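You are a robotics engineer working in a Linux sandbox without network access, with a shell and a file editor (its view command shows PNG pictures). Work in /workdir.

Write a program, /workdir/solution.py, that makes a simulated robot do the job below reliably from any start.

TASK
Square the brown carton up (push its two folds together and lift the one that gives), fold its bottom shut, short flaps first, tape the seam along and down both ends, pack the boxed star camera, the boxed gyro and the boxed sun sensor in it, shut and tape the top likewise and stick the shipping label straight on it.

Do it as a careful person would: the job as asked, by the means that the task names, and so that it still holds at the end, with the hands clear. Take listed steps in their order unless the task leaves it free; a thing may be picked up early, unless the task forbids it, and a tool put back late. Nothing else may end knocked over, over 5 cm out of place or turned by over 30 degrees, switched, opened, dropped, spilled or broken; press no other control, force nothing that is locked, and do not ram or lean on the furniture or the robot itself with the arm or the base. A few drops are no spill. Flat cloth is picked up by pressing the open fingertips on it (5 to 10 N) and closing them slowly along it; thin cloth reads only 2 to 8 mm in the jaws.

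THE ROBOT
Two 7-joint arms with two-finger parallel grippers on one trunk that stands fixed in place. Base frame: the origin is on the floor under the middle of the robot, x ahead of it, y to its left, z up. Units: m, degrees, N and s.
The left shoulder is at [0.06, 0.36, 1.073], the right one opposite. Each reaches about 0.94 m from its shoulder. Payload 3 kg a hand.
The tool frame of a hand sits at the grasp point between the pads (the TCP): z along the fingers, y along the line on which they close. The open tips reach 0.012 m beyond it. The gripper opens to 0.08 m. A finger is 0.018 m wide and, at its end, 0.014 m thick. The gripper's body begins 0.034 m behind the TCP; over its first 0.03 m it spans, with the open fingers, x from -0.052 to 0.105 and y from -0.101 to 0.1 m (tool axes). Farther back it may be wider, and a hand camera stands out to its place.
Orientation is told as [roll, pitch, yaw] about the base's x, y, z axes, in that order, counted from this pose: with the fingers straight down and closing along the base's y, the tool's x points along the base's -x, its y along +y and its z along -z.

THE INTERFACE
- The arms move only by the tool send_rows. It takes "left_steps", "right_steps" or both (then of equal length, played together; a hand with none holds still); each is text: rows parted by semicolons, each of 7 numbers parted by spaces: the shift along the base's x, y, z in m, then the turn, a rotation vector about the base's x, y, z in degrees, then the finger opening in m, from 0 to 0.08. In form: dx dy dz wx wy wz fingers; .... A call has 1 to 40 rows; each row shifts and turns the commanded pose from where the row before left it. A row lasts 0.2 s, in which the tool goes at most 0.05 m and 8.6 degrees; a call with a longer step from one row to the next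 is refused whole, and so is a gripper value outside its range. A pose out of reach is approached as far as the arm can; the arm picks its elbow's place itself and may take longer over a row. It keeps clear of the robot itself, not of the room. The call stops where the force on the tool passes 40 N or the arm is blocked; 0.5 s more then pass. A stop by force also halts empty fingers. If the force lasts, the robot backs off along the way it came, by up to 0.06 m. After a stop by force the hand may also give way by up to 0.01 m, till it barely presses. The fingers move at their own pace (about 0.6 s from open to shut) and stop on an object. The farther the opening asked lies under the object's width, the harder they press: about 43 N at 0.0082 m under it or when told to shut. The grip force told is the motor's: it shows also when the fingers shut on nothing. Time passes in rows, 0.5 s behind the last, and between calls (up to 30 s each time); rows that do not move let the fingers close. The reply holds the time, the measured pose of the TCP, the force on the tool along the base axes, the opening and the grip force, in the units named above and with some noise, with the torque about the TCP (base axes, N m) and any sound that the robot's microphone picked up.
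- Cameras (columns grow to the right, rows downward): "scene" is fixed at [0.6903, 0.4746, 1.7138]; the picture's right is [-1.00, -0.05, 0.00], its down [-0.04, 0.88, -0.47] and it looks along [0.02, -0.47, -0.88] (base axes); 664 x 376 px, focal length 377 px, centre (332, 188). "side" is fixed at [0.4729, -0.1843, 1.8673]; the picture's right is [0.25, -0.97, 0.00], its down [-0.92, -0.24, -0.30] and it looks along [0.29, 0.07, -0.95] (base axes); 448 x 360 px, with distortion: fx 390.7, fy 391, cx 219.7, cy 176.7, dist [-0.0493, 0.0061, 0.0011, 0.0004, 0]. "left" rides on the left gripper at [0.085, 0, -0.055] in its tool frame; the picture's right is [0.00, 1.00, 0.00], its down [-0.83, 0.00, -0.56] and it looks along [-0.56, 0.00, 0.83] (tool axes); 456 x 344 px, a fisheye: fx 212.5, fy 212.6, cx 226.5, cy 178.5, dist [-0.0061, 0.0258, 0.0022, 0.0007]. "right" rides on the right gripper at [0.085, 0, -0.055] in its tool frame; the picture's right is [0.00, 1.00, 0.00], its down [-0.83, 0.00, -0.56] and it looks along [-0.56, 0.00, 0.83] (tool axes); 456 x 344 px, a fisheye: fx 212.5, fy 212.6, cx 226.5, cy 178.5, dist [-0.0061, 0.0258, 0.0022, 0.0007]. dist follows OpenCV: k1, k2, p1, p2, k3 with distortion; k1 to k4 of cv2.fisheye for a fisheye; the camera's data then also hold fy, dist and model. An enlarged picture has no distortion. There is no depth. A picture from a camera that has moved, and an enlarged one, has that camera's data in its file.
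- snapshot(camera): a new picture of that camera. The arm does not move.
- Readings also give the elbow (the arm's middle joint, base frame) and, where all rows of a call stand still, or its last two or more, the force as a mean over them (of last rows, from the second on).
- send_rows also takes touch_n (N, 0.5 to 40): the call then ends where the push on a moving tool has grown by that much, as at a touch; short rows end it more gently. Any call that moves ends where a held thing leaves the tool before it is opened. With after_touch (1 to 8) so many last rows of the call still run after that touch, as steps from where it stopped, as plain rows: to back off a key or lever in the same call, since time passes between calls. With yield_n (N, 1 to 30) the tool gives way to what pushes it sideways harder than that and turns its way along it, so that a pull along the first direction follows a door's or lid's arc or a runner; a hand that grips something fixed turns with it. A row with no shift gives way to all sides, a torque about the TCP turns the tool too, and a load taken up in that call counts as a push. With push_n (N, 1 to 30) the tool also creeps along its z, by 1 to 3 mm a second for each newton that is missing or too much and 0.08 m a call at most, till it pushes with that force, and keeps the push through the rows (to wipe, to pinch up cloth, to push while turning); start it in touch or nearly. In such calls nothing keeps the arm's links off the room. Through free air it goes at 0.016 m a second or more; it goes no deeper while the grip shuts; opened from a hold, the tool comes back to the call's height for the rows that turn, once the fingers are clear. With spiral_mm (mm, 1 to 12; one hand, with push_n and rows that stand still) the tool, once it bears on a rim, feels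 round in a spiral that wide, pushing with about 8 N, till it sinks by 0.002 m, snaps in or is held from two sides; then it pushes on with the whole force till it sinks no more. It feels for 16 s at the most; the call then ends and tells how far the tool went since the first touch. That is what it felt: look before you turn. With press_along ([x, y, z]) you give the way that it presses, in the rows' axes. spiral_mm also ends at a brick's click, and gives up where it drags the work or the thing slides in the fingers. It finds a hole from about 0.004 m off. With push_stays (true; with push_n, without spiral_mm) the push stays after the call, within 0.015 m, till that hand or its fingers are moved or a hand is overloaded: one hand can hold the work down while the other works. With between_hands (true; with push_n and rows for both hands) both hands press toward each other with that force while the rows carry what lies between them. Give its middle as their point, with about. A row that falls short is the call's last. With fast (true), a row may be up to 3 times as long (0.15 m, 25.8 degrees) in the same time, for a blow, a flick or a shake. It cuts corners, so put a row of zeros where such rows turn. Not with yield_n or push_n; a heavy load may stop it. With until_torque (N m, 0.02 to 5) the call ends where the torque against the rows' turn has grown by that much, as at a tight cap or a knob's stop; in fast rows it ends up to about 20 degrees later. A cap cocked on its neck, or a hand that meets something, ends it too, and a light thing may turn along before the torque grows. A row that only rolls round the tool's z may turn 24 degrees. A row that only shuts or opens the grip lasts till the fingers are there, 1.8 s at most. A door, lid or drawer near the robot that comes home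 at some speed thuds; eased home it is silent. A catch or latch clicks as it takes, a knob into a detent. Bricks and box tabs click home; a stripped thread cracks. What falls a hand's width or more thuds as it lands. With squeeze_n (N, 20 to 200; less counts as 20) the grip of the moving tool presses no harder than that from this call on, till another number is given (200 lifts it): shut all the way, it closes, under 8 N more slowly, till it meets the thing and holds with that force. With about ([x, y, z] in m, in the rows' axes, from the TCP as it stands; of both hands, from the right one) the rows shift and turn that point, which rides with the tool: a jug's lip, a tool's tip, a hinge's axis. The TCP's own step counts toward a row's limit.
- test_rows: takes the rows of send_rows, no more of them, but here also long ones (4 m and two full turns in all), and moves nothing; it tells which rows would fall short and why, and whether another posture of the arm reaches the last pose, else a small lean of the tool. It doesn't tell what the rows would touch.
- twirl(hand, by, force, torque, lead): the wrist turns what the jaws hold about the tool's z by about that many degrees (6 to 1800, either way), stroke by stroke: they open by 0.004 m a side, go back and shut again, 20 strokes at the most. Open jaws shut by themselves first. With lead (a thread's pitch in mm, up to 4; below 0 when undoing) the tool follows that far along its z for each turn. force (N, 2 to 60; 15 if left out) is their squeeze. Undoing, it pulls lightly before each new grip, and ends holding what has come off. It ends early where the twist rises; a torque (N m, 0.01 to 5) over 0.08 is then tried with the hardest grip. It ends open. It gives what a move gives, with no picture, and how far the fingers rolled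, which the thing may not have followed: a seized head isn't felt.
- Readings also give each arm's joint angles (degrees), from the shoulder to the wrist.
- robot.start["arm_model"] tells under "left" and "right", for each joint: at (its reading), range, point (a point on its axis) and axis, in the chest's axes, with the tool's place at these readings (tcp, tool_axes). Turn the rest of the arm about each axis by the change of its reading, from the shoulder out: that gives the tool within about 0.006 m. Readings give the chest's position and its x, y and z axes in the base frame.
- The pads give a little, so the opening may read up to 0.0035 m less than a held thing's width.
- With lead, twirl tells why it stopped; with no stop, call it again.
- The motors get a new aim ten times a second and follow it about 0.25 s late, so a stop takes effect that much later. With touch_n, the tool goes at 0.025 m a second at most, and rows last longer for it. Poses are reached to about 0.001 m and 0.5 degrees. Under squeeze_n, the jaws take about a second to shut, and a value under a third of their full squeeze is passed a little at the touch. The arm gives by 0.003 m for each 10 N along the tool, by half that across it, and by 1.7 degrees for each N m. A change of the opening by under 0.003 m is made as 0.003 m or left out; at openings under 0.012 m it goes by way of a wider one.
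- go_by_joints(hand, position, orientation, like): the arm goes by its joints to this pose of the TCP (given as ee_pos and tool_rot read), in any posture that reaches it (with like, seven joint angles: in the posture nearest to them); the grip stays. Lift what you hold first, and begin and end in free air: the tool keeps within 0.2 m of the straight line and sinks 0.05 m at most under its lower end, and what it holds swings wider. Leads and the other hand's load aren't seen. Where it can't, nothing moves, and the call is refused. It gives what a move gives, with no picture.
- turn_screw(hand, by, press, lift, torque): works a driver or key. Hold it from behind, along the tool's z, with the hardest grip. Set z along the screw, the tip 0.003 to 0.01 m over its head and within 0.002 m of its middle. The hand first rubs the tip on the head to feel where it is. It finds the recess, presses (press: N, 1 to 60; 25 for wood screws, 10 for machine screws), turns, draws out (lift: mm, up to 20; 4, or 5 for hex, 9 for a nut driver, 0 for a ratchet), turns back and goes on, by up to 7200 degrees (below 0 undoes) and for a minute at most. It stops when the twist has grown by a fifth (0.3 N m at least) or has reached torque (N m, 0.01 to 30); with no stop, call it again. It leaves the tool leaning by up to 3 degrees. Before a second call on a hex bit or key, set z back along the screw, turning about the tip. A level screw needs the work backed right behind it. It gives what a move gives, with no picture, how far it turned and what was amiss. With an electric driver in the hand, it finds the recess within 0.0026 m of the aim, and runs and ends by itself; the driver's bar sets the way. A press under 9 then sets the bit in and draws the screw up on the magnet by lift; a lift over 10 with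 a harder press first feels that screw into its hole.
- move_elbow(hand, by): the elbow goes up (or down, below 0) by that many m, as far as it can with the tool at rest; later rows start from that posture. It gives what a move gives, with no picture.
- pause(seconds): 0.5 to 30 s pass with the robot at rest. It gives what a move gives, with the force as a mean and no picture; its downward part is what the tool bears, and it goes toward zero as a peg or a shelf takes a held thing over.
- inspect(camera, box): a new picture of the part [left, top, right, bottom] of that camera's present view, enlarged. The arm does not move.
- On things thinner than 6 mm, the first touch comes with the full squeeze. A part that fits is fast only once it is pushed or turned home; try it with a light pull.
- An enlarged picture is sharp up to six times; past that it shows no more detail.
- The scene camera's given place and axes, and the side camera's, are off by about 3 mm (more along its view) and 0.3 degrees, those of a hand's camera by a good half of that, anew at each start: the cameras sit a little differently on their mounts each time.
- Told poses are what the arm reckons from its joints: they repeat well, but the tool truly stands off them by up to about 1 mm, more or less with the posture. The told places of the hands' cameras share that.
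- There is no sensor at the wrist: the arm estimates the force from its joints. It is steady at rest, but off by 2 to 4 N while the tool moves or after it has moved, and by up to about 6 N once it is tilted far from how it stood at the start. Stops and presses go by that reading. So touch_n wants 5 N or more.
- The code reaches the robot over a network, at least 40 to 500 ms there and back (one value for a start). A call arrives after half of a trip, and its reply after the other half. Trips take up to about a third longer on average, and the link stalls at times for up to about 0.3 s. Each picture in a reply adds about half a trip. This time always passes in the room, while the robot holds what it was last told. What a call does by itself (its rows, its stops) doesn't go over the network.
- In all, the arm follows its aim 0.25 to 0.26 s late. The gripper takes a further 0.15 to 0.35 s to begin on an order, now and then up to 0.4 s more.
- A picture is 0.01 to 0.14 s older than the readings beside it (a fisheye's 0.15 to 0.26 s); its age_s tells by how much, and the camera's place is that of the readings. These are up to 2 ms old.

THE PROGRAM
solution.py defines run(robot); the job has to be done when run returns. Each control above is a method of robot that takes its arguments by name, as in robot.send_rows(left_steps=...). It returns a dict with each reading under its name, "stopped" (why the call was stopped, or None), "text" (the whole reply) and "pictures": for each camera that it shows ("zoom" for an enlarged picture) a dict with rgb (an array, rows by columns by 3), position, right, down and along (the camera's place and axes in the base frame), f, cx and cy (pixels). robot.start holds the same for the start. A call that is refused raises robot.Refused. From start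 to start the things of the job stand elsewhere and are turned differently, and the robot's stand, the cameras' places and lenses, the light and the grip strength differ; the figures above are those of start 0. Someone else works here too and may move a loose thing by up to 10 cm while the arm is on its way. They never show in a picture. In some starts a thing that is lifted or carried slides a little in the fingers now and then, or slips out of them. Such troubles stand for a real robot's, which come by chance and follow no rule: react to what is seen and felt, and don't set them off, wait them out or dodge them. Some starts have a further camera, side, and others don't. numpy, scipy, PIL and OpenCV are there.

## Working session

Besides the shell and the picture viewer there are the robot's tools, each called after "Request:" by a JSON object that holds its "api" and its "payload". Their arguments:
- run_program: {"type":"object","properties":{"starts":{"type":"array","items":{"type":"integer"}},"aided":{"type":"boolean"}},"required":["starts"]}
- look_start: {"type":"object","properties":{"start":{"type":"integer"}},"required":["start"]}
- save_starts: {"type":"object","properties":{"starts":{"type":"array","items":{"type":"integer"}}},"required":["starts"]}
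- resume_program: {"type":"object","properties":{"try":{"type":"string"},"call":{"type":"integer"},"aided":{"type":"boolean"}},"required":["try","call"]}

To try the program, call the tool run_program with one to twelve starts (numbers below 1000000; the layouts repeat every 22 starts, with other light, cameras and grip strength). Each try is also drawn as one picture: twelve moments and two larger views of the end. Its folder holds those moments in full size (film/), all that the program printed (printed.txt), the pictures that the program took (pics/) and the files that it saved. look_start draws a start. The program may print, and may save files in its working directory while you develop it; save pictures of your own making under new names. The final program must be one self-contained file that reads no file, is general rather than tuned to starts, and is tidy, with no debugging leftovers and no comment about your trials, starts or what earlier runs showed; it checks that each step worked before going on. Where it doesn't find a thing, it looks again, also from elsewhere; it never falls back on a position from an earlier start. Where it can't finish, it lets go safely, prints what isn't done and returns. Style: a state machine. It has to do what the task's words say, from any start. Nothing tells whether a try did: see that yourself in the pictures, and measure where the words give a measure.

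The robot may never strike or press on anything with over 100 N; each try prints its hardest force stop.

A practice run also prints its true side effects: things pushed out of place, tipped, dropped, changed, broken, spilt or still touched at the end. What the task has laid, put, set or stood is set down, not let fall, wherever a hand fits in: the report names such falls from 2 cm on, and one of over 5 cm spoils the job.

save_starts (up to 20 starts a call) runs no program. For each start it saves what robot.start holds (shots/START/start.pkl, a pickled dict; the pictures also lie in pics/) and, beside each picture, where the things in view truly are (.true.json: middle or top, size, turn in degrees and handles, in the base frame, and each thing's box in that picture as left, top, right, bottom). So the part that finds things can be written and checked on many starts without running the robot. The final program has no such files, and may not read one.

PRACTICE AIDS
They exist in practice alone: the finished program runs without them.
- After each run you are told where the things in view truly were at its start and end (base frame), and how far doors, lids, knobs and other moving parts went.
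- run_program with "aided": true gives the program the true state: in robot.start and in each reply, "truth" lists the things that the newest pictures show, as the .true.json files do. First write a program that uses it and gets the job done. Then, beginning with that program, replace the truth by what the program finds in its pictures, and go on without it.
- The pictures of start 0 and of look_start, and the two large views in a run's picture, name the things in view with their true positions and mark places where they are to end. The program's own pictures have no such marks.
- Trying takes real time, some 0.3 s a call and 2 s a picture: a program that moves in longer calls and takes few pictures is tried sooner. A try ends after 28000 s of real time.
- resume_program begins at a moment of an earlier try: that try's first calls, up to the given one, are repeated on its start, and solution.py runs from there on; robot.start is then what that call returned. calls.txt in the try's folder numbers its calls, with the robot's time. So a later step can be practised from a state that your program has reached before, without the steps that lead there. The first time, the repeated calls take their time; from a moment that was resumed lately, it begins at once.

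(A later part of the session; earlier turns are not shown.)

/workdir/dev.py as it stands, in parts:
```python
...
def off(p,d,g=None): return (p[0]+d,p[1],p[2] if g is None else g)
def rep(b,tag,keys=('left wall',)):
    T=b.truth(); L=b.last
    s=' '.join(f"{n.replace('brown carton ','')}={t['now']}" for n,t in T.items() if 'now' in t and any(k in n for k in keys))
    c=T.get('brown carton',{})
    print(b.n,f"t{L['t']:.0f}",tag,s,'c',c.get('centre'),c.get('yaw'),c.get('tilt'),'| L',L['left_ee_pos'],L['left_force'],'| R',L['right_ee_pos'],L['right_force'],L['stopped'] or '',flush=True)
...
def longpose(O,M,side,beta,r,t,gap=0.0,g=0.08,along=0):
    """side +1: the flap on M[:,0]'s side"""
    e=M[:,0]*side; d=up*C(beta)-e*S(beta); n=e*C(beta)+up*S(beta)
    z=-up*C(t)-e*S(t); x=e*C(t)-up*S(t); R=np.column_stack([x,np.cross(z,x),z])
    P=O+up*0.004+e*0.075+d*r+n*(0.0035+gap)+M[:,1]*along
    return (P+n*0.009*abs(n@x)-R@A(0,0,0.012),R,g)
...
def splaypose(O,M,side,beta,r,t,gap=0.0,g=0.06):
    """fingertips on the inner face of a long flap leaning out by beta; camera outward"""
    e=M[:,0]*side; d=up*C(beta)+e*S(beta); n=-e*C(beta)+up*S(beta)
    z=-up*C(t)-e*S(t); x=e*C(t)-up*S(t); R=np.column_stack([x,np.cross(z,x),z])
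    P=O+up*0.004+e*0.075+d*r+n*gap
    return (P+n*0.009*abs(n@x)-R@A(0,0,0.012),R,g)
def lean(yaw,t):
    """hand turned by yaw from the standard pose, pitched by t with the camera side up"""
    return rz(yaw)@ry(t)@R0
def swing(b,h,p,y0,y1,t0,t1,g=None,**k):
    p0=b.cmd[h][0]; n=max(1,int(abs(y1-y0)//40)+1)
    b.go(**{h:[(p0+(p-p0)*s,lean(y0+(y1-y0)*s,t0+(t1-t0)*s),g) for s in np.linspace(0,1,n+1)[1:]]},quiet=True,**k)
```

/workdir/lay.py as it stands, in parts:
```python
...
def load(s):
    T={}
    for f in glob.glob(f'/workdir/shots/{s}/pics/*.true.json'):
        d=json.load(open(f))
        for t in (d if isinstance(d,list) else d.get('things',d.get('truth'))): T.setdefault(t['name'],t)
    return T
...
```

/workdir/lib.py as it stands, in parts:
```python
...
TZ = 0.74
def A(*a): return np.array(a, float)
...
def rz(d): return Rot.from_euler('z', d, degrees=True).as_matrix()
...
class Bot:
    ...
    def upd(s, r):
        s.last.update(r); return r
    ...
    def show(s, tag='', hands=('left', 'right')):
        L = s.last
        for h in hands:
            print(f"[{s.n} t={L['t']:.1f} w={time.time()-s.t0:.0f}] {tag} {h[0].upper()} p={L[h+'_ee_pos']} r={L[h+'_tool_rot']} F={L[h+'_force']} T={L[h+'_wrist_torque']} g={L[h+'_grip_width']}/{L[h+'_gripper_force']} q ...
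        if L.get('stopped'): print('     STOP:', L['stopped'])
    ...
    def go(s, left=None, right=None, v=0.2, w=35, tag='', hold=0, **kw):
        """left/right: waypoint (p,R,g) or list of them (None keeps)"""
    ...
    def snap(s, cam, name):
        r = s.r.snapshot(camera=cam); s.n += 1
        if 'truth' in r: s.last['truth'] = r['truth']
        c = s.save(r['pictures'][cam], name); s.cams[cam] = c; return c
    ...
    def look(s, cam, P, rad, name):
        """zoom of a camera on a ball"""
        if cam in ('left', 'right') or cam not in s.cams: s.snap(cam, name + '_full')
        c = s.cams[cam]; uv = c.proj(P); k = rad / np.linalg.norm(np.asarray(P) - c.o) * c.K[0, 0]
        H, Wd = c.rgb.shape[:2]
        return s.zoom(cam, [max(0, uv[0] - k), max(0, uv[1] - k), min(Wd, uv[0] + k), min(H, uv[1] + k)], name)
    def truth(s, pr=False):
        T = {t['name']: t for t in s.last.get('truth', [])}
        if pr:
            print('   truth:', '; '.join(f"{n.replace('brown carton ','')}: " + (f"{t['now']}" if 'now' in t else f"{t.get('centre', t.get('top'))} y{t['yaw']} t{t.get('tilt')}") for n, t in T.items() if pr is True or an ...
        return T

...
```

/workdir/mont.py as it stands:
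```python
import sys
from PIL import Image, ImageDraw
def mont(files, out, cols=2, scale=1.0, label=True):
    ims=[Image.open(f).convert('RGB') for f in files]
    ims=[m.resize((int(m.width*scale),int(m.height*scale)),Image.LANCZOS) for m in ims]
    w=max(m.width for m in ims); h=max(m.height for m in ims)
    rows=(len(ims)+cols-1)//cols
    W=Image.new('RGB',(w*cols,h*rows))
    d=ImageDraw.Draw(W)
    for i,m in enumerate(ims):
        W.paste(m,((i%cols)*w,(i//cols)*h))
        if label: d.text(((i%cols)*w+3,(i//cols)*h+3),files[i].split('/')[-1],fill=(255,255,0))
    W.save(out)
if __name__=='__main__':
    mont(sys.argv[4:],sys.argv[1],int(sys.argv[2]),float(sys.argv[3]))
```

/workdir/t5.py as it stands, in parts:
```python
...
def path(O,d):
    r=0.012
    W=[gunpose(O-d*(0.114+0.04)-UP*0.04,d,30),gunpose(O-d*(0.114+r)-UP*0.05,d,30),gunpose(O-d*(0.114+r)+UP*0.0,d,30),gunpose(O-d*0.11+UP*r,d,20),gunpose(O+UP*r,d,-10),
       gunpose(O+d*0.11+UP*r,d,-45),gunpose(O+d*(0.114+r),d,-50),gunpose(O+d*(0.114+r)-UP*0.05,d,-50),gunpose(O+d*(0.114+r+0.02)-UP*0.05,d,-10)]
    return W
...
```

```bash
cd /workdir; cat > solution.py <<'E'
import sys; sys.path.insert(0,'/workdir')
from dev import *
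@quiet_run
def run(robot):
    b = Bot(robot); K=('k top flap','front top flap')
    b.snap('scene','s0')
    O=A(0.680,-0.032,0.8395); M=rz(88)
    def mv(L,v=0.08,**k): b.go(left=[splaypose(O,M,1,*x) for x in L],right=[splaypose(O,M,-1,*x) for x in L],v=v,quiet=True,**k)
    b.go(left=off(splaypose(O,M,1,0,0.055,20,0.012),A(0,0.05,0.08)),right=off(splaypose(O,M,-1,0,0.055,20,0.012),A(0,-0.05,0.08)),quiet=True)
    b.go(left=off(splaypose(O,M,1,0,0.055,20,0.016),up*0.04),right=off(splaypose(O,M,-1,0,0.055,20,0.016),up*0.04),quiet=True); rep(b,'over',K)
    mv([(0,0.055,20,0.016)]); rep(b,'in',K); b.show()
    for be in (20,40,55,65):
        mv([(be,0.055,20)],v=0.04); rep(b,f'{be}',K)
    b.look('scene',O,0.25,'s1')
    b.upd(robot.pause(seconds=4))
    mv([(45,0.055,20),(30,0.06,20)],v=0.06); rep(b,'back',K)
    b.go(left=off(b.cmd['left']+(0.06,),up*0.06),right=off(b.cmd['right']+(0.06,),up*0.06),quiet=True)
    b.go(left=(A(0.61,0.3,1.0),lean(-6,30),0.08),right=(A(0.65,-0.4,1.0),lean(60,30),0.08),quiet=True); rep(b,'away',K)
    b.look('scene',O,0.25,'s2')
    def pack(h,P,top,yp,yq,across,zfloor,name):
        G=A(P[0],P[1],top-0.005)
        b.go(**{h:(G+up*0.08,lean(yp,30),0.08)},quiet=True); b.look(h,G,0.1,name+'0')
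        b.go(**{h:(G,None,0.08)},v=0.1,quiet=True); b.go(**{h:(G,None,0.0)},hold=3,quiet=True)
        b.go(**{h:(G+up*0.25,None,0.0)},quiet=True); b.show('lift',[h])
        Q=A(*(O+M[:,0]*across)[:2],zfloor+top-TZ-0.005)
        swing(b,h,A(Q[0],Q[1],1.0),yp,yq,30,30); b.show('above',[h]); b.look(h,Q,0.2,name+'1')
        ax=b.cmd[h][1][:,2]
        b.go(**{h:(Q+up*0.012,None,0.0)},v=0.08,quiet=True); b.show('low',[h]); rep(b,'low',K)
        b.go(**{h:(Q-up*0.004,None,0.0)},touch_n=6,quiet=True); b.show('down',[h])
        b.look('scene',O,0.25,name+'2')
        b.go(**{h:(None,None,0.08)},hold=3,quiet=True); b.go(**{h:(A(Q[0],Q[1],1.0),None,0.08)},v=0.1,quiet=True); b.show('up',[h]); b.truth(('boxed','inside','top flap'))
    pack('left',(0.612,0.324),0.78,-6,-92,0.03,TZ+0.005,'g')
    swing(b,'left',A(0.6,0.22,1.0),-92,90,30,30)
    pack('left',(0.602,0.224),0.772,0,88,-0.034,TZ+0.008,'u')
    b.go(left=(A(0.6,0.3,1.05),None,0.08),quiet=True)
    pack('right',(0.8,-0.554),0.782,157,-92,0.02,TZ+0.044,'c')
    b.go(right=(A(0.6,-0.3,1.05),None,0.08),quiet=True)
    b.look('scene',O,0.25,'s3')
E
```

```text
(no output)
```

Request:
{"api": "resume_program", "payload": {"try": "030_start0", "call": 121, "aided": true}}

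```text
start 0: the program ran to its end; ended at 405 s after 61 calls; force stops 0; side effects: boxed star camera was let fall 5 cm into its place; picture: runs/031_start0/film.png
truly, at the start (base frame, m): brown carton middle [0.746, 0.009, 0.742], turned -93.0 degrees; boxed star camera middle [0.8, -0.554, 0.761], turned -23.0 degrees; brown carton inside top [0.701, 0.011, 0.818], turned -93.0 degrees; boxed gyro middle [0.612, 0.324, 0.76], turned -6.0 degrees; boxed sun sensor middle [0.602, 0.224, 0.756], turned -90.0 degrees; shipping label middle [0.844, 0.329, 0.815], turned -66.0 degrees; brown carton back bottom flap middle [0.65, -0.137, 0.751], turned to 0.0 degrees (shut 90.0, open 0.0); brown carton back wall middle [0.739, -0.141, 0.751], turned to 178.0 degrees (shut 90.0, open 0.0); brown carton front bottom flap middle [0.657, 0.013, 0.742], turned to 0.0 degrees (shut 90.0, open 0.0); brown carton left bottom flap middle [0.663, 0.048, 0.748], turned to 0.0 degrees (shut 90.0, open 0.0); label feeder middle [0.868, 0.339, 0.777], turned -66.0 degrees; red tape gun middle [0.76, -0.35, 0.769], turned -7.0 degrees; brown carton left wall middle [0.747, 0.044, 0.748], turned to 2.0 degrees (shut 90.0, open 0.0); brown carton back top flap middle [0.828, -0.145, 0.751], turned to 0.0 degrees (shut 90.0, open 0.0)
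truly, at the end (base frame, m): brown carton middle [0.68, -0.109, 0.792], turned 178.0 degrees; boxed star camera middle [0.74, -0.278, 0.761], turned -150.0 degrees; brown carton inside top [0.682, -0.033, 0.748], turned 178.0 degrees; boxed gyro middle [0.684, 0.001, 0.764], turned -92.0 degrees; boxed sun sensor middle [0.685, -0.064, 0.762], turned -2.0 degrees; shipping label middle [0.844, 0.329, 0.815], turned -66.0 degrees; brown carton back top flap middle [0.682, 0.066, 0.874], turned to -35.0 degrees (shut 90.0, open 0.0); brown carton back wall middle [0.681, 0.044, 0.792], turned to 91.6 degrees (shut 90.0, open 0.0); brown carton right top flap middle [0.569, -0.029, 0.877], turned to 1.2 degrees (shut 90.0, open 0.0); label feeder middle [0.868, 0.339, 0.777], turned -66.0 degrees; red tape gun middle [0.761, -0.351, 0.769], turned -7.0 degrees; brown carton right wall middle [0.569, -0.028, 0.792], turned to 88.4 degrees (shut 90.0, open 0.0); brown carton left top flap middle [0.792, -0.036, 0.877], turned to 0.0 degrees (shut 90.0, open 0.0); brown carton back bottom flap middle [0.68, 0.006, 0.742], turned to 90.3 degrees (shut 90.0, open 0.0); brown carton right bottom flap middle [0.607, -0.029, 0.749], turned to 94.7 degrees (shut 90.0, open 0.0)
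truly, parts that move: brown carton back bottom flap turns from 90 (shut) to 0 (open) degrees: 0 at the start, 0 to 90.6 on the way, 90.3 at the end; brown carton back wall turns from 90 (shut) to 0 (open) degrees: 178 at the start, 91.6 to 178 on the way, 91.6 at the end; brown carton front bottom flap turns from 90 (shut) to 0 (open) degrees: 0 at the start, 0 to 90.5 on the way, 90.4 at the end; brown carton left bottom flap turns from 90 (shut) to 0 (open) degrees: 0 at the start, 0 to 98.1 on the way, 90.8 at the end; brown carton left wall turns from 90 (shut) to 0 (open) degrees: 2 at the start, 2 to 88.4 on the way, 88.4 at the end; brown carton back top flap turns from 90 (shut) to 0 (open) degrees: 0 at the start, -63.5 to 0.9 on the way, -35 at the end; brown carton right bottom flap turns from 90 (shut) to 0 (open) degrees: 98.1 at the start, 94.7 to 98.1 on the way, 94.7 at the end; brown carton left top flap turns from 90 (shut) to 0 (open) degrees: -0 at the start, -0 to -0 on the way, 0 at the end
```

```bash
cd /workdir; R=$(ls -d runs/* | tail -1); cut -c1-260 $R/log.txt | sed 's/top flap//g'; python mont.py v/a.png 4 0.7 $R/s1.png $R/g0_full.png $R/g1_full.png $R/g2.png $R/u0_full.png $R/u1_full.png $R/u2.png $R/s3.png
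```

```text
cmd restored
3 t296 over back =0.9 front =0.3 c [0.679, -0.109, 0.792] 178.0 90 | L [0.683, 0.0221, 0.9499] [-0.6, 0.4, 1.2] | R [0.6794, -0.0882, 0.9515] [0.3, 2.2, -0.4] 
4 t298 in back =0.9 front =0.3 c [0.679, -0.109, 0.792] 178.0 90 | L [0.6832, 0.0223, 0.91] [-0.4, 1.0, 2.4] | R [0.6795, -0.0879, 0.9118] [-0.5, 1.2, 0.1] 
[4 t=297.7 w=9]  L p=[0.6832, 0.0223, 0.91] r=[-0.1, -19.8, -92.0] F=[-0.4, 1.0, 2.4] T=[-0.11, -0.09, 0.05] g=0.0602/0.0 q=[-20, 54, 57, 94, -33, 47, -50]
[4 t=297.7 w=9]  R p=[0.6795, -0.0879, 0.9118] r=[-0.1, -20.2, 87.7] F=[-0.5, 1.2, 0.1] T=[-0.18, -0.13, 0.0] g=0.0599/0.1 q=[-33, 54, 63, 102, -39, 46, -46]
5 t299 20 back =-19.2 front =-18.9 c [0.68, -0.109, 0.793] 178.0 90 | L [0.6842, 0.0552, 0.9094] [-0.1, -7.0, -1.0] | R [0.6783, -0.1209, 0.9119] [-0.9, 6.3, -1.9] 
6 t301 40 back =-37.3 front =-37.1 c [0.68, -0.109, 0.792] 178.0 90 | L [0.6845, 0.0732, 0.9037] [0.7, -5.7, 4.2] | R [0.6779, -0.1397, 0.9059] [0.9, 5.6, 2.0] 
7 t302 55 back =-53.0 front =-51.9 c [0.68, -0.109, 0.792] 178.0 90 | L [0.6853, 0.0852, 0.8938] [0.2, -5.4, 6.4] | R [0.6773, -0.1516, 0.8959] [2.0, 7.0, 2.0] 
8 t303 65 back =-63.1 front =-62.3 c [0.68, -0.109, 0.792] 178.0 90 | L [0.6858, 0.0919, 0.8858] [-2.4, -3.3, 6.1] | R [0.6773, -0.1588, 0.8876] [1.6, 6.3, 4.0] 
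10 t310 back back =-35.0 front =-34.5 c [0.68, -0.109, 0.792] 178.0 90 | L [0.6852, 0.0693, 0.9108] [0.1, 2.6, 0.8] | R [0.6786, -0.1355, 0.9131] [0.8, 0.7, -1.0] 
12 t315 away back =-35.0 front =-34.5 c [0.68, -0.109, 0.792] 178.0 90 | L [0.6118, 0.2997, 1.0009] [-0.6, 0.4, 0.3] | R [0.6509, -0.4026, 1.0026] [-1.8, 0.2, -0.3] 
[19 t=323.4 w=64] lift L p=[0.6138, 0.3244, 1.025] r=[0.0, 30.2, -6.0] F=[-0.6, -0.8, 0.1] T=[0.06, -0.2, 0.2] g=0.0519/42.9 q=[-31, 29, 43, 91, -16, 98, 10]
[20 t=327.2 w=74] above L p=[0.6833, -0.0011, 0.9991] r=[0.1, 30.4, -91.9] F=[-1.0, 0.3, 0.3] T=[-0.19, -0.06, -0.03] g=0.0519/43.3 q=[19, 58, 41, 48, -56, 105, -45]
[23 t=331.6 w=85] low L p=[0.6831, -0.002, 0.7922] r=[0.2, 30.0, -91.9] F=[-1.3, 0.3, -1.0] T=[0.01, -0.05, 0.05] g=0.0519/42.8 q=[17, 73, 40, 54, -62, 90, -36]
23 t332 low back =-35.0 front =-34.5 c [0.68, -0.109, 0.792] 178.0 90 | L [0.6831, -0.002, 0.7922] [-1.3, 0.3, -1.0] | R [0.6517, -0.4025, 1.0027] [-1.3, -1.7, -0.1] 
[24 t=333.2 w=88] down L p=[0.6836, -0.0017, 0.7796] r=[0.1, 29.8, -91.9] F=[-1.4, 0.4, 1.6] T=[-0.11, -0.19, 0.16] g=0.0519/43.4 q=[17, 74, 40, 53, -62, 89, -36]
     STOP: stopped in row 1 (left hand): the force on the tool changed by as much as was asked; the commanded pose now lies on the row's line, as far along as the tool got
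[27 t=338.9 w=98] up L p=[0.6803, -0.0015, 1.0004] r=[0.1, 29.8, -91.9] F=[0.4, -0.3, -0.5] T=[0.07, 0.02, 0.02] g=0.0798/0.1 q=[17, 57, 44, 51, -56, 105, -44]
   truth: boxed star camera: [0.8, -0.554, 0.761] y-23.0 t0; boxed gyro: [0.684, 0.001, 0.764] y-92.0 t0; boxed sun sensor: [0.602, 0.224, 0.756] y-90.0 t0; back : -35.0; right : 0.3; left : 0.0; front : -34.5
[34 t=355.6 w=130] lift L p=[0.6012, 0.2248, 1.0168] r=[0.0, 30.4, 0.2] F=[-0.2, 1.3, -2.0] T=[-0.17, 0.07, 0.16] g=0.0695/42.8 q=[-30, 33, 52, 92, -14, 96, 26]
[35 t=359.5 w=139] above L p=[0.6772, -0.0649, 1.0005] r=[-0.1, 30.4, 88.1] F=[0.4, 1.0, 2.1] T=[-0.06, 0.02, -0.07] g=0.0695/43.0 q=[0, 39, 38, 88, 5, 45, 113]
[38 t=364.2 w=154] low L p=[0.6773, -0.0647, 0.7878] r=[-0.1, 30.4, 88.0] F=[-1.7, 0.1, 2.4] T=[-0.03, -0.26, 0.28] g=0.0695/43.5 q=[7, 58, 31, 86, 6, 28, 104]
38 t364 low front =-34.5 back =-35.7 c [0.68, -0.109, 0.792] 178.0 90 | L [0.6773, -0.0647, 0.7878] [-1.7, 0.1, 2.4] | R [0.6517, -0.4025, 1.0028] [1.1, 0.9, 2.3] 
[39 t=365.9 w=158] down L p=[0.6851, -0.064, 0.7846] r=[-1.2, 30.7, 87.7] F=[-1.5, 1.7, 1.0] T=[-0.2, -0.14, 0.13] g=0.0695/42.8 q=[7, 60, 30, 85, 6, 28, 104]
     STOP: stopped in row 1 (left hand): the arm was blocked (hand on something outside); the commanded pose is now the measured one
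[42 t=371.3 w=169] up L p=[0.6783, -0.0665, 0.9994] r=[-1.2, 30.6, 87.7] F=[0.1, -0.1, 3.8] T=[0.08, -0.13, -0.03] g=0.0796/0.1 q=[3, 38, 34, 89, 9, 43, 111]
   truth: boxed star camera: [0.8, -0.554, 0.761] y-23.0 t0; boxed gyro: [0.684, 0.001, 0.764] y-92.0 t0; boxed sun sensor: [0.685, -0.064, 0.762] y-2.0 t4; front : -34.5; right : 1.2; left : 0.0; back : -35.0
[49 t=384.5 w=188] lift R p=[0.8009, -0.557, 1.0294] r=[-0.2, 29.8, 156.6] F=[-1.1, -0.1, -3.3] T=[-0.3, -0.27, -0.16] g=0.0519/42.5 q=[-62, 48, 62, 90, -66, 45, -136]
[51 t=391.3 w=205] above R p=[0.7383, -0.2795, 1.0158] r=[-0.5, 29.6, 29.0] F=[1.1, 1.0, -2.0] T=[-0.27, 0.23, -0.05] g=0.0519/42.9 q=[2, 65, 33, 26, -38, 122, -16]
[54 t=395.2 w=218] low R p=[0.7373, -0.2791, 0.8486] r=[-0.5, 29.7, 29.0] F=[1.2, -1.8, 0.4] T=[0.02, 0.25, -0.24] g=0.0519/42.5 q=[-6, 65, 31, 52, -35, 99, -8]
54 t395 low front =-34.5 back =-35.0 c [0.68, -0.109, 0.792] 178.0 90 | L [0.5992, 0.2992, 1.0494] [-0.5, 0.0, 3.2] | R [0.7373, -0.2791, 0.8486] [1.2, -1.8, 0.4] 
[55 t=396.6 w=221] down R p=[0.7376, -0.2793, 0.8327] r=[-0.4, 29.8, 29.0] F=[1.5, 0.5, -0.5] T=[-0.15, 0.31, 0.0] g=0.0519/43.1 q=[-5, 67, 31, 52, -35, 98, -8]
[58 t=402.0 w=228] up R p=[0.7374, -0.2786, 1.0153] r=[-0.4, 29.7, 29.0] F=[0.3, 2.1, 0.6] T=[-0.35, 0.03, 0.1] g=0.0798/0.0 q=[2, 63, 28, 28, -33, 120, -16]
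   truth: boxed star camera: [0.74, -0.278, 0.761] y-150.0 t0; inside: [0.682, -0.033, 0.748] y178.0 tNone; boxed gyro: [0.684, 0.001, 0.764] y-92.0 t0; boxed sun sensor: [0.685, -0.064, 0.762] y-2.0 t4; front : -34.5; left : 0.0; back 
```

View /workdir/v/a.png

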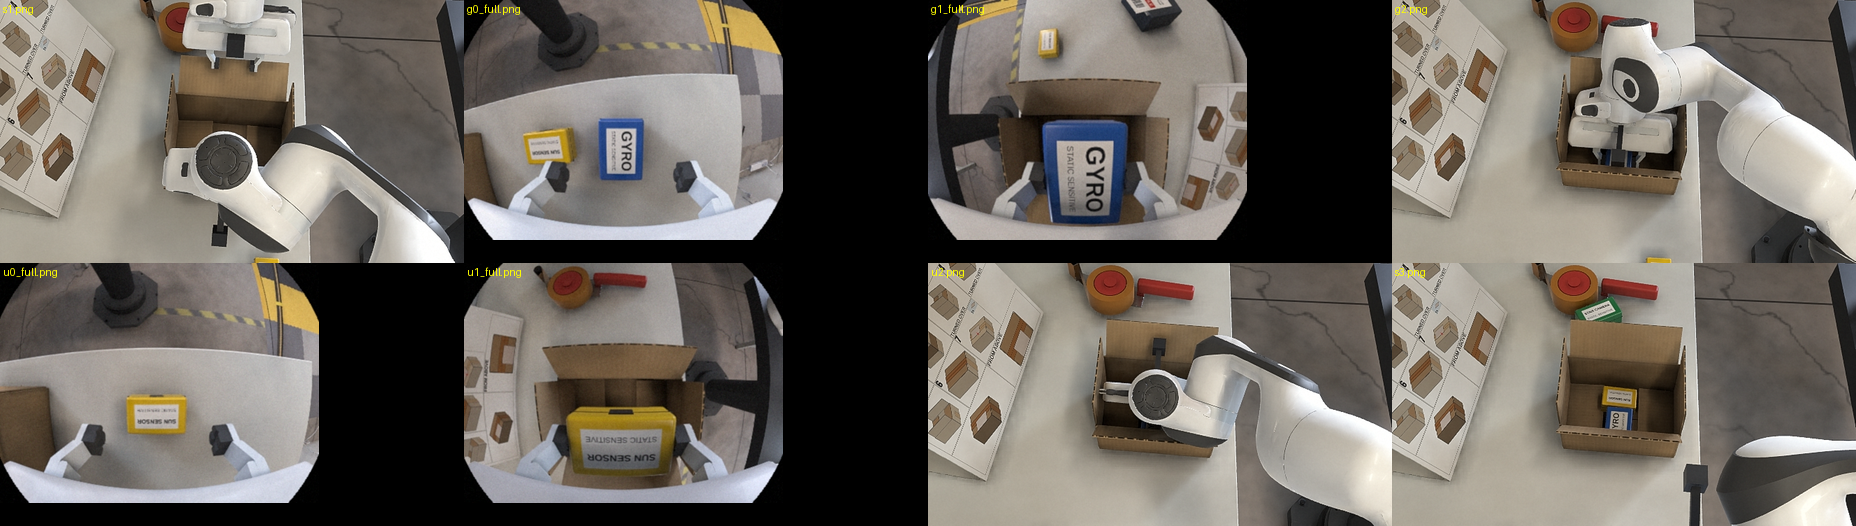

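```bash
cd /workdir; sed -n '160,168p' runs/031_start0/calls.txt; cat > solution.py <<'E'
import sys; sys.path.insert(0,'/workdir')
from dev import *
@quiet_run
def run(robot):
    b = Bot(robot); K=('top flap',)
    b.snap('scene','s0')
    O=A(0.680,-0.032,0.8395); M=rz(88)
    h='right'; G=A(0.8,-0.554,0.777)
    b.go(right=(G+up*0.08,lean(157,22),0.08),quiet=True)
    b.go(**{h:(G,None,0.08)},v=0.1,quiet=True); b.go(**{h:(G,None,0.0)},hold=3,quiet=True)
    b.go(**{h:(G+up*0.25,None,0.0)},quiet=True); b.show('lift',[h])
    swing(b,h,A(0.55,-0.35,1.02),157,100,22,22); swing(b,h,A(0.55,-0.3,1.02),100,-92,22,22)
    Q=A(*(O+M[:,0]*0.018)[:2],TZ+0.044+0.037)
    b.go(right=(A(Q[0],Q[1],1.0),None,0.0))
    b.go(**{h:(Q+up*0.012,None,0.0)},v=0.08,quiet=True); b.show('low',[h]); rep(b,'low',K)
    b.go(**{h:(Q-up*0.004,None,0.0)},touch_n=6,quiet=True); b.show('down',[h])
    b.go(**{h:(None,None,0.07)},hold=3,quiet=True); b.go(**{h:(A(Q[0],Q[1],1.0),None,0.07)},v=0.1,quiet=True); b.show('up',[h]); b.truth(('boxed',))
    b.go(right=(A(0.6,-0.3,1.05),lean(-45,0),0.08),quiet=True)
    b.look('scene',O,0.25,'s1')
    # un-splay
    def mv(L,v=0.08,**k): b.go(left=[longpose(O,M,1,*x) for x in L],right=[longpose(O,M,-1,*x) for x in L],v=v,quiet=True,**k)
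    b.go(left=(A(0.6,0.3,1.05),lean(0,0),0.08),right=(A(0.6,-0.3,1.05),lean(30,0),0.08),quiet=True)
    b.go(left=off(longpose(O,M,1,-35,0.06,50,0.03),up*0.07),right=off(longpose(O,M,-1,-35,0.06,50,0.03),up*0.07),quiet=True); b.show()
    mv([(-35,0.062,55,0.015)]); rep(b,'at',K)
    for be,t in ((-20,45),(0,35),(20,30),(35,30)):
        mv([(be,0.06,t)],v=0.05); rep(b,f'{be}',K)
        mv([(be-35,0.06,t+10)],v=0.08); rep(b,f'   rest',K)
    b.go(left=(A(0.6,0.3,1.05),lean(0,0),0.08),right=(A(0.6,-0.3,1.05),lean(30,0),0.08),quiet=True)
    b.look('scene',O,0.25,'s2')
E
```

```text
160 364.2 s send_rows
161 365.9 s send_rows
162 366.2 s inspect
163 368.4 s send_rows
164 371.3 s send_rows
165 374.1 s send_rows
166 377.6 s send_rows
167 377.9 s snapshot
168 378.4 s inspect
```

Request:
{"api": "resume_program", "payload": {"try": "031_start0", "call": 165, "aided": true}}

```text
start 0: the program ran to its end; ended at 437 s after 27 calls; force stops 0; side effects: none; picture: runs/032_start0/film.png
truly, at the start (base frame, m): brown carton middle [0.746, 0.009, 0.742], turned -93.0 degrees; boxed star camera middle [0.8, -0.554, 0.761], turned -23.0 degrees; brown carton inside top [0.701, 0.011, 0.818], turned -93.0 degrees; boxed gyro middle [0.612, 0.324, 0.76], turned -6.0 degrees; boxed sun sensor middle [0.602, 0.224, 0.756], turned -90.0 degrees; shipping label middle [0.844, 0.329, 0.815], turned -66.0 degrees; brown carton back bottom flap middle [0.65, -0.137, 0.751], turned to 0.0 degrees (shut 90.0, open 0.0); brown carton back wall middle [0.739, -0.141, 0.751], turned to 178.0 degrees (shut 90.0, open 0.0); brown carton front bottom flap middle [0.657, 0.013, 0.742], turned to 0.0 degrees (shut 90.0, open 0.0); brown carton left bottom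 flap middle [0.663, 0.048, 0.748], turned to 0.0 degrees (shut 90.0, open 0.0); label feeder middle [0.868, 0.339, 0.777], turned -66.0 degrees; red tape gun middle [0.76, -0.35, 0.769], turned -7.0 degrees; brown carton left wall middle [0.747, 0.044, 0.748], turned to 2.0 degrees (shut 90.0, open 0.0); brown carton back top flap middle [0.828, -0.145, 0.751], turned to 0.0 degrees (shut 90.0, open 0.0)
truly, at the end (base frame, m): brown carton middle [0.679, -0.109, 0.792], turned 178.0 degrees; boxed star camera middle [0.681, -0.018, 0.805], turned 88.0 degrees; brown carton inside top [0.682, -0.032, 0.748], turned 178.0 degrees; boxed gyro middle [0.683, 0.001, 0.764], turned -92.0 degrees; boxed sun sensor middle [0.685, -0.064, 0.762], turned -2.0 degrees; shipping label middle [0.844, 0.329, 0.815], turned -66.0 degrees; brown carton front top flap middle [0.68, -0.106, 0.881], turned to 4.6 degrees (shut 90.0, open 0.0); brown carton back top flap middle [0.681, 0.042, 0.881], turned to 4.4 degrees (shut 90.0, open 0.0); brown carton right top flap middle [0.569, -0.029, 0.877], turned to 1.2 degrees (shut 90.0, open 0.0); red tape gun middle [0.761, -0.351, 0.769], turned -7.0 degrees; brown carton left top flap middle [0.792, -0.036, 0.877], turned to 0.0 degrees (shut 90.0, open 0.0); brown carton back wall middle [0.681, 0.045, 0.792], turned to 91.6 degrees (shut 90.0, open 0.0); brown carton right wall middle [0.568, -0.028, 0.792], turned to 88.4 degrees (shut 90.0, open 0.0); label feeder middle [0.868, 0.339, 0.777], turned -66.0 degrees; brown carton front bottom flap middle [0.681, -0.071, 0.742], turned to 90.3 degrees (shut 90.0, open 0.0); brown carton right bottom flap middle [0.606, -0.029, 0.749], turned to 94.6 degrees (shut 90.0, open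 0.0)
truly, parts that move: brown carton back bottom flap turns from 90 (shut) to 0 (open) degrees: 0 at the start, 0 to 90.5 on the way, 90.2 at the end; brown carton back wall turns from 90 (shut) to 0 (open) degrees: 178 at the start, 91.6 to 178 on the way, 91.6 at the end; brown carton front bottom flap turns from 90 (shut) to 0 (open) degrees: 0 at the start, 0 to 90.5 on the way, 90.3 at the end; brown carton left bottom flap turns from 90 (shut) to 0 (open) degrees: 0 at the start, 0 to 94.9 on the way, 90.6 at the end; brown carton left wall turns from 90 (shut) to 0 (open) degrees: 2 at the start, 2 to 88.4 on the way, 88.4 at the end; brown carton back top flap turns from 90 (shut) to 0 (open) degrees: 0 at the start, -63.5 to 33.6 on the way, 4.4 at the end; brown carton front top flap turns from 90 (shut) to 0 (open) degrees: 0.3 at the start, -62.5 to 33.9 on the way, 4.6 at the end; brown carton left top flap turns from 90 (shut) to 0 (open) degrees: 0 at the start, 0 to 0 on the way, 0 at the end
```

```bash
cd /workdir; R=$(ls -d runs/* | tail -1); cut -c1-260 $R/log.txt | sed 's/top flap//g'; python mont.py v/a.png 2 0.7 $R/s1.png $R/s2.png; tail -2 $R/calls.txt
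```

```text
cmd restored
[5 t=383.8 w=16] lift R p=[0.8012, -0.5572, 1.0293] r=[-0.4, 21.8, 156.6] F=[-0.4, 0.5, -3.0] T=[-0.3, -0.17, -0.17] g=0.0519/42.9 q=[-59, 50, 64, 84, -59, 56, -142]
     TEXT: ['hardest press of base, trunk or arm so far: 44 N', 'stops so far: 1']
[8 t=396.4 w=40]  R p=[0.6822, -0.0164, 1.0031] r=[-0.4, 21.9, -92.5] F=[0.0, 1.0, -2.9] T=[-0.33, -0.22, -0.01] g=0.0519/43.2 q=[-108, -48, 114, 90, 68, 73, 85]
[9 t=399.3 w=45] low R p=[0.6816, -0.0161, 0.8357] r=[-0.4, 21.9, -92.5] F=[0.9, 1.1, -3.0] T=[-0.18, -0.18, 0.31] g=0.0519/42.8 q=[-113, -60, 126, 91, 80, 63, 76]
9 t399 low back =-35.0 left =0.0 right =1.2 front =-34.5 c [0.68, -0.109, 0.792] 178.0 90 | L [0.5994, 0.2993, 1.0488] [0.0, -0.7, 2.2] | R [0.6816, -0.0161, 0.8357] [0.9, 1.1, -3.0] 
[10 t=400.9 w=47] down R p=[0.6817, -0.0159, 0.8237] r=[-0.4, 21.9, -92.5] F=[2.8, -1.6, -2.4] T=[0.06, 0.25, 0.17] g=0.0519/43.0 q=[-113, -61, 126, 91, 80, 62, 76]
     STOP: stopped in row 1 (right hand): the force on the tool changed by as much as was asked; the commanded pose now lies on the row's line, as far along as the tool got
[12 t=406.2 w=53] up R p=[0.6809, -0.0137, 0.9993] r=[-0.4, 21.9, -92.5] F=[2.1, 0.3, -1.5] T=[-0.13, -0.06, 0.08] g=0.0697/0.1 q=[-107, -48, 114, 90, 69, 73, 85]
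   truth: boxed star camera: [0.682, -0.018, 0.805] y88.0 t0; boxed gyro: [0.684, 0.001, 0.764] y-92.0 t0; boxed sun sensor: [0.685, -0.064, 0.762] y-2.0 t4
[16 t=416.4 w=67]  L p=[0.6851, 0.1204, 0.9456] r=[0.0, -49.9, -92.1] F=[0.2, 0.2, 3.6] T=[0.12, -0.07, -0.01] g=0.0796/0.1 q=[-35, 43, 55, 107, 24, 40, -102]
[16 t=416.4 w=67]  R p=[0.6748, -0.1838, 0.9456] r=[-0.3, -50.1, 88.2] F=[0.2, 1.5, 0.6] T=[-0.33, -0.37, 0.11] g=0.0798/0.0 q=[-136, -33, 135, 108, 80, 75, -129]
17 t418 at front =-34.5 back =-35.0 right =1.2 left =0.0 c [0.68, -0.109, 0.792] 178.0 90 | L [0.6843, 0.1096, 0.8856] [-0.9, 0.7, 4.0] | R [0.6755, -0.1728, 0.8854] [-0.4, 1.8, -0.2] 
18 t420 -20 front =-18.8 back =-20.4 right =1.2 left =0.0 c [0.68, -0.109, 0.792] 178.0 90 | L [0.6839, 0.0825, 0.9036] [-0.3, 3.0, 2.2] | R [0.6763, -0.1462, 0.9034] [-1.6, 0.7, -1.5] 
19 t422    rest front =-26.8 back =-27.2 right =1.2 left =0.0 c [0.68, -0.109, 0.792] 178.0 90 | L [0.6849, 0.109, 0.874] [0.0, -0.7, 3.8] | R [0.6753, -0.1719, 0.874] [0.2, 2.2, 0.6] 
20 t424 0 front =0.8 back =0.0 right =1.2 left =0.0 c [0.68, -0.109, 0.792] 178.0 90 | L [0.6837, 0.0606, 0.9127] [1.6, 4.7, 1.1] | R [0.6769, -0.1241, 0.9125] [0.6, -0.8, -2.7] 
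21 t426    rest back =-13.1 front =-12.1 right =1.2 left =0.0 c [0.68, -0.109, 0.792] 178.0 90 | L [0.6845, 0.0955, 0.894] [0.0, -0.6, 1.7] | R [0.6757, -0.1599, 0.8931] [3.0, 0.7, -3.5] 
22 t428 20 front =19.4 back =19.1 left =0.0 right =1.2 c [0.679, -0.109, 0.792] 178.0 90 | L [0.6827, 0.0379, 0.9131] [0.3, 4.0, 1.7] | R [0.6783, -0.1024, 0.913] [0.9, -1.9, -1.6] 
23 t430    rest front =3.8 back =4.0 right =1.2 left =0.0 c [0.679, -0.109, 0.792] 178.0 90 | L [0.6838, 0.0765, 0.9082] [-0.8, 0.5, 1.8] | R [0.6758, -0.1403, 0.9076] [1.1, 1.4, 0.1] 
24 t432 35 back =33.6 front =33.9 right =1.2 left =0.0 c [0.679, -0.109, 0.792] 178.0 90 | L [0.6826, 0.0221, 0.9068] [0.8, 6.8, 0.7] | R [0.6778, -0.086, 0.9069] [-0.6, -4.8, 0.4] 
25 t433    rest front =4.6 back =4.4 right =1.2 left =0.0 c [0.679, -0.109, 0.792] 178.0 90 | L [0.6834, 0.06, 0.9122] [0.1, -0.1, 2.8] | R [0.6765, -0.1242, 0.912] [1.7, 0.5, -1.8] 
191 436.8 s send_rows
192 437.1 s inspect
```

View /workdir/v/a.png

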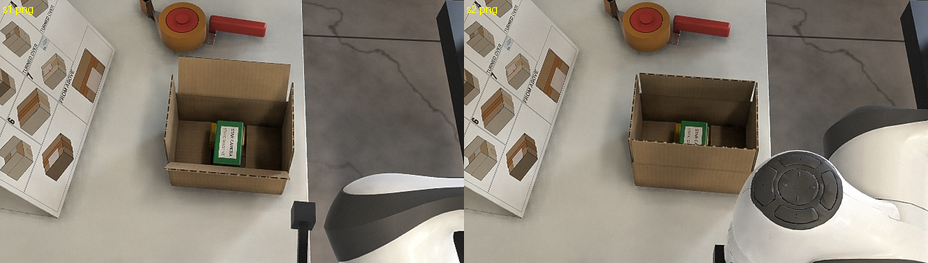

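```bash
cd /workdir; grep -n "def run" -A14 runs/022_start0/solution.py | head -30; cat runs/027_start0/solution.py; cat runs/026_start0/solution.py | head -30
```

```text
4:def run(robot):
5-    b = Bot(robot); K=('t bottom flap','left wall')
6-    O=A(0.66,0.0,0.9135); M=np.eye(3)
7-    def mv(L,v=0.08,**k): b.go(left=[shortpose(O,M,1,*x) for x in L],right=[shortpose(O,M,-1,*x) for x in L],v=v,quiet=True,**k)
8-    b.go(left=off(shortpose(O,M,1,0,0.045,30,0.06),up*0.05),right=off(shortpose(O,M,-1,0,0.045,30,0.06),up*0.05),quiet=True)
9-    b.snap('side','s0')
10-    mv([(0,0.045,30,0.02)]+[(be,0.045,30) for be in range(0,61,15)])
11-    dn=[(be,0.045,30) for be in range(60,91,15)]+[(105,0.045,25),(120,0.045,17),(135,0.044,10),(150,0.042,3),(160,0.04,0),(168,0.04,0)]
12-    for T in (0.5,5,10,20):
13-        mv(dn,v=0.06); b.upd(robot.pause(seconds=T)); rep(b,'down',K)
14-        mv(dn[::-1]); rep(b,f'back {T}',K)
15-    b.look('side',A(0.66,0,0.9),0.2,'s3')
import sys; sys.path.insert(0,'/workdir')
from dev import *
@quiet_run
def run(robot):
    b = Bot(robot); K=('k bottom flap','front bottom flap','tape')
    b.snap('scene','s0')
    M=rz(70); d=M[:,1]; s=M[:,0]; O=A(0.6655,-0.0515,0.921); r=0.012
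    h2=lambda dz: holdpose(O+s*0.055+d*0.032+up*dz,s,40,0.08,-d)
    G=lambda x,z,al: gunpose(O+d*x+up*z,d,al)
    hl=h2(-0.009)
    def mv(tag,W,**k):
        r=b.go(left=hl,right=W,quiet=True,**k); rep(b,tag,K)
        p,R=b.meas('right'); c=p+R@ROLLER-O; print('      roller',round(c@d,4),round(c[2],4),round(c@s,4),b.q('right').round(),[l for l in r['text'].split('\n') if 'heard' in l])
    mv('top',[G(0.05,r-0.005,-25)],v=0.05)
    mv('top',[G(0.09,r-0.006,-55)],v=0.05)
    mv('top',[G(0.106,r-0.006,-70)],v=0.05)
    mv('c1',[G(0.114,0.003,-72),G(0.121,-0.004,-74)],v=0.02)
    mv('c2',[G(0.1235,-0.011,-75),G(0.122,-0.02,-75)],v=0.02)
    mv('down',[G(0.121,-0.04,-75)],v=0.03)
    mv('down',[G(0.121,-0.06,-75)],v=0.03)
    for al in (-55,-45,-35,-25):
        mv(f'tilt {al}',G(0.123+max(0,(al+45))*0.0004,-0.06,al),v=0.08,w=20)
    mv('pull',G(0.16,-0.07,-25),v=0.04)
    mv('away',[G(0.2,0.0,-20),off(G(0.1,0.1,-10),-s*0.2)],v=0.1)
    b.go(left=[h2(0.02),off(h2(0.06),s*0.05)],quiet=True); rep(b,'free',K)
    b.go(left=[holdpose(O+d*0.15+up*0.1,d,20,0.08,s),holdpose(O+d*0.15+up*0.02,d,20,0.08,s)],quiet=True)
    b.look('left',O+d*0.11-up*0.03,0.1,'s2')
import sys; sys.path.insert(0,'/workdir')
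from dev import *
@quiet_run
def run(robot):
    b = Bot(robot)
    M=rz(74); d=M[:,1]; s=M[:,0]; O=A(0.673,-0.043,0.921)
    G=A(0.76,-0.35,0.769)+rz(-7)@A(-0.037,-0.0165,0)
    gunback(b,G,-7)
    b.go(right=[(A(0.78,-0.25,1.0),rpy(0,0,130),0.08),(A(0.82,-0.22,0.88),rpy(0,0,130),0.08)],left=holdpose(O+d*0.15+up*0.02,d,20,0.08,s))
    b.look('right',O-d*0.11-up*0.03,0.1,'s1')
    b.look('left',O+d*0.11-up*0.03,0.1,'s2')
```

```bash
cd /workdir; cat runs/025_start0/solution.py; cat runs/025_start0/log.txt | cut -c1-230 | head -24; cat runs/024_start0/solution.py
```

```text
import sys; sys.path.insert(0,'/workdir')
from dev import *
@quiet_run
def run(robot):
    b = Bot(robot); K=('k bottom flap','front bottom flap','tape')
    b.snap('scene','s0')
    M=rz(70); d=M[:,1]; s=M[:,0]; O=A(0.6635,-0.051,0.921); r=0.012
    hp=lambda dz,g=0.04: holdpose(O+d*0.075+up*dz,d,30,g,s)
    h2=lambda dz: holdpose(O+s*0.055+d*0.03+up*dz,s,40,0.08,-d)
    G=lambda x,z,al: gunpose(O+d*x+up*z,d,al)
    b.go(left=hp(0.04),v=0.1,quiet=True); rep(b,'off',K)
    b.go(left=off(hp(0.05),s*0.12),quiet=True)
    b.go(left=off(h2(0.05),s*0.05),quiet=True); b.go(left=h2(0.01),quiet=True); b.go(left=h2(-0.007),v=0.02,quiet=True); rep(b,'hold2',K); b.show()
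    hl=h2(-0.007)
    b.go(left=hl,right=[G(0.05,r-0.004,-20),G(0.108,r-0.004,-45)],v=0.04,quiet=True); rep(b,'top',K)
    b.look('side',O+d*0.06,0.15,'s1')
    b.go(left=hl,right=[G(0.110+(r-0.003)*S(a),(r-0.003)*C(a)-0.002,-50) for a in (30,60,90)],v=0.02,quiet=True); rep(b,'corner',K)
    b.go(left=hl,right=G(0.119,-0.055,-50),v=0.03,quiet=True); rep(b,'down',K)
    b.look('scene',O+d*0.11,0.12,'s2'); b.look('side',O+d*0.11,0.12,'s3')
    for al in (-40,-30,-20):
        b.go(left=hl,right=G(0.119+max(0,(al+42))*0.0004,-0.055,al),v=0.03,w=15,quiet=False,hold=1); rep(b,f'tilt {al}',K)
    b.go(left=hl,right=G(0.16,-0.07,-20),v=0.04,quiet=False); rep(b,'pull',K)
    b.look('side',O+d*0.13,0.12,'s4')
    b.go(left=hl,right=[G(0.2,0.0,-20),off(G(0.1,0.1,-10),-s*0.2)],v=0.1,quiet=True); rep(b,'away',K)
    b.go(left=off(h2(0.06),s*0.1),quiet=True); rep(b,'free',K)
    b.look('scene',O,0.16,'s5'); b.look('side',O,0.16,'s6')
    p,R=campose(O-d*0.11-up*0.03,O-d*0.2+s*0.17+up*0.03); b.go(left=(p+up*0.05,R,0.08),quiet=True); b.show('look',['left'])
    b.snap('left','s7')
    b.truth(True)
2 t203 off front bottom flap=89.0 back bottom flap=89.0 c [0.636, -0.123, 0.866] -20.0 90 | L [0.5869, -0.023, 0.9749] [-0.2, -0.1, 0.7] | R [0.7238, -0.0721, 1.101] [-0.9, 0.6, 2.5] 
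6 t211 hold2 back bottom flap=89.0 front bottom flap=89.1 c [0.636, -0.123, 0.866] -20.0 90 | L [0.657, 0.0181, 0.9341] [-2.6, 2.3, 15.0] | R [0.7236, -0.0723, 1.1008] [-3.2, 3.0, -1.9] 
[6 t=210.7 w=29]  L p=[0.657, 0.0181, 0.9341] r=[0.1, -40.1, -110.0] F=[-2.6, 2.3, 15.0] T=[-0.06, 0.07, 0.24] g=0.08/0.6 q=[-33, 68, 72, 96, -28, 53, -74]
[6 t=210.7 w=29]  R p=[0.7236, -0.0723, 1.1008] r=[-89.3, 78.6, 161.0] F=[-3.2, 3.0, -1.9] T=[0.3, -0.16, -0.39] g=0.0219/42.8 q=[-28, 30, 49, 106, 98, 49, 54]
7 t218 top back bottom flap=90.6 front bottom flap=90.6 c [0.636, -0.123, 0.866] -20.0 90 | L [0.657, 0.018, 0.9337] [-2.3, 1.0, 13.7] | R [0.4646, 0.02, 1.0803] [-0.9, 2.2, -7.9] 
10 t222 corner back bottom flap=90.6 front bottom flap=90.6 c [0.636, -0.123, 0.866] -20.0 90 | L [0.6572, 0.0179, 0.9337] [-1.3, 0.4, 13.9] | R [0.4409, 0.0293, 1.0619] [-6.7, 4.3, 1.1] 
11 t225 down back bottom flap=90.6 front bottom flap=90.6 c [0.651, -0.122, 0.866] -16.0 90 | L [0.6586, 0.018, 0.9338] [1.0, 1.2, 14.3] | R [0.4419, 0.0286, 1.0076] [-2.1, 2.5, -6.2] 
     TEXT: ['heard: snap']
[14 t=228.0 w=82]  L p=[0.6586, 0.018, 0.9338] r=[0.1, -40.1, -109.9] F=[0.8, 1.3, 12.8] T=[-0.17, 0.05, 0.26] g=0.0792/0.1 q=[-32, 68, 72, 95, -28, 53, -74]
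[14 t=228.0 w=82]  R p=[0.4661, 0.0204, 1.0257] r=[90.5, 49.0, -19.4] F=[-4.8, 2.6, -6.7] T=[-0.11, -0.2, -0.59] g=0.0219/42.6 q=[-34, 3, 67, 146, 137, 64, -22]
14 t228 tilt -40 back bottom flap=90.6 front bottom flap=90.5 c [0.65, -0.122, 0.866] -16.0 90 | L [0.6586, 0.018, 0.9338] [0.8, 1.3, 12.8] | R [0.4661, 0.0204, 1.0257] [-4.8, 2.6, -6.7] 
[15 t=230.0 w=87]  L p=[0.6586, 0.0181, 0.9338] r=[0.1, -40.1, -109.9] F=[1.5, -0.3, 12.7] T=[-0.12, 0.08, 0.12] g=0.0794/0.1 q=[-32, 68, 72, 95, -28, 53, -74]
[15 t=230.0 w=87]  R p=[0.4893, 0.0112, 1.0388] r=[90.9, 59.2, -19.4] F=[-5.6, 3.3, -6.8] T=[-0.01, -0.1, -0.55] g=0.0219/43.2 q=[-35, 3, 66, 144, 134, 62, -9]
15 t230 tilt -30 back bottom flap=90.6 front bottom flap=90.5 c [0.65, -0.122, 0.866] -16.0 90 | L [0.6586, 0.0181, 0.9338] [1.5, -0.3, 12.7] | R [0.4893, 0.0112, 1.0388] [-5.6, 3.3, -6.8] 
[16 t=231.9 w=94]  L p=[0.6585, 0.0179, 0.9338] r=[0.1, -40.1, -109.9] F=[2.7, -1.4, 12.8] T=[0.01, 0.09, 0.09] g=0.0794/0.0 q=[-32, 68, 72, 95, -28, 53, -74]
[16 t=231.9 w=94]  R p=[0.5121, 0.0047, 1.0484] r=[91.1, 69.7, -18.7] F=[-8.6, 5.8, 0.3] T=[0.32, 0.29, -0.08] g=0.0219/42.9 q=[-36, 6, 64, 140, 130, 61, 3]
16 t232 tilt -20 back bottom flap=90.6 front bottom flap=90.5 c [0.65, -0.122, 0.866] -16.0 90 | L [0.6585, 0.0179, 0.9338] [2.7, -1.4, 12.8] | R [0.5121, 0.0047, 1.0484] [-8.6, 5.8, 0.3] 
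[17 t=233.7 w=99]  L p=[0.6585, 0.018, 0.9338] r=[0.1, -40.1, -109.9] F=[1.3, -0.7, 13.0] T=[0.03, 0.12, 0.16] g=0.0794/0.0 q=[-32, 68, 72, 95, -28, 53, -74]
[17 t=233.7 w=99]  R p=[0.4846, 0.0137, 1.0319] r=[90.2, 68.9, -19.7] F=[-0.4, 2.0, -5.9] T=[0.15, -0.54, -0.11] g=0.0219/43.2 q=[-35, 5, 65, 144, 134, 62, -1]
17 t234 pull back bottom flap=90.6 front bottom flap=90.5 c [0.65, -0.122, 0.866] -16.0 90 | L [0.6585, 0.018, 0.9338] [1.3, -0.7, 13.0] | R [0.4846, 0.0137, 1.0319] [-0.4, 2.0, -5.9] 
19 t239 away back bottom flap=90.6 front bottom flap=90.5 c [0.65, -0.122, 0.866] -16.0 90 | L [0.6585, 0.0181, 0.9338] [0.6, 1.5, 14.8] | R [0.5027, -0.2053, 1.2041] [-3.8, 3.5, -8.6] 
20 t240 free back bottom flap=90.6 front bottom flap=90.4 c [0.65, -0.117, 0.866] -16.0 90 | L [0.6919, 0.1123, 0.9953] [-1.1, -1.0, 2.7] | R [0.5031, -0.2056, 1.2041] [-3.1, 2.9, -6.5] 
[23 t=243.6 w=129] look L p=[0.7232, 0.0858, 0.9828] r=[-35.1, -23.2, -80.8] F=[-0.9, 0.8, -0.3] T=[-0.25, 0.11, 0.13] g=0.0798/0.0 q=[1, 76, 57, 22, -17, 111, -61]
   truth: brown carton: [0.65, -0.117, 0.866] y-16.0 t90; boxed star camera: [0.8, -0.554, 0.761] y-23.0 t0; inside: [0.671, -0.043, 0.911] y-16.0 tNone; boxed gyro: [0.612, 0.324, 0.76] y-6.0 t0; boxed sun sensor: [0.602, 0.224, 
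import sys; sys.path.insert(0,'/workdir')
from dev import *
@quiet_run
def run(robot):
    b = Bot(robot); K=('k bottom flap','front bottom flap','tape')
    b.snap('scene','s0')
    M=rz(70); d=M[:,1]; s=M[:,0]; O=A(0.6635,-0.051,0.921); r=0.012
    hp=lambda dz,g=0.04: holdpose(O+d*0.075+up*dz,d,30,g,s)
    b.go(left=hp(0.12),right=gunpose(O-d*0.1-s*0.15+up*0.1,d,30),quiet=True); b.show('ready')
    b.go(left=hp(0.06),quiet=True); b.go(left=hp(0.0),v=0.05,quiet=True); rep(b,'hold',K)
    b.go(left=hp(-0.006),v=0.02,quiet=True); rep(b,'hold',K)
    G=lambda x,z,al: gunpose(O+d*x+up*z,d,al)
    b.go(right=[G(-0.16,0.08,30),G(-0.15,-0.05,30)],quiet=True); b.show('at wall',['right'])
    b.go(right=G(-0.115,-0.05,30),v=0.02,touch_n=5,quiet=True); rep(b,'touch',K)
    p,R=b.meas('right'); x0=(p+R@ROLLER-O)@d; print('x0',x0)
    b.go(right=G(x0+0.004,-0.05,30),v=0.02,quiet=True,hold=2); rep(b,'press',K)
    b.look('scene',O-d*0.11,0.12,'s1')
    b.go(right=G(x0+0.004,0,30),v=0.03,quiet=True); rep(b,'up',K)
    b.go(right=[G(x0+r-(r-0.004)*C(a),(r-0.004)*S(a),30) for a in (30,60,90)],v=0.02,quiet=True); rep(b,'corner',K)
    b.go(right=G(-0.06,r-0.004,20),v=0.03,quiet=True); rep(b,'top',K)
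    b.go(right=G(-0.0,r-0.004,10),v=0.03,quiet=True); rep(b,'top',K)
    b.look('scene',O-d*0.06,0.12,'s2'); b.look('side',O-d*0.06,0.12,'s3'); b.snap('left','s4')
    b.truth(True)
```

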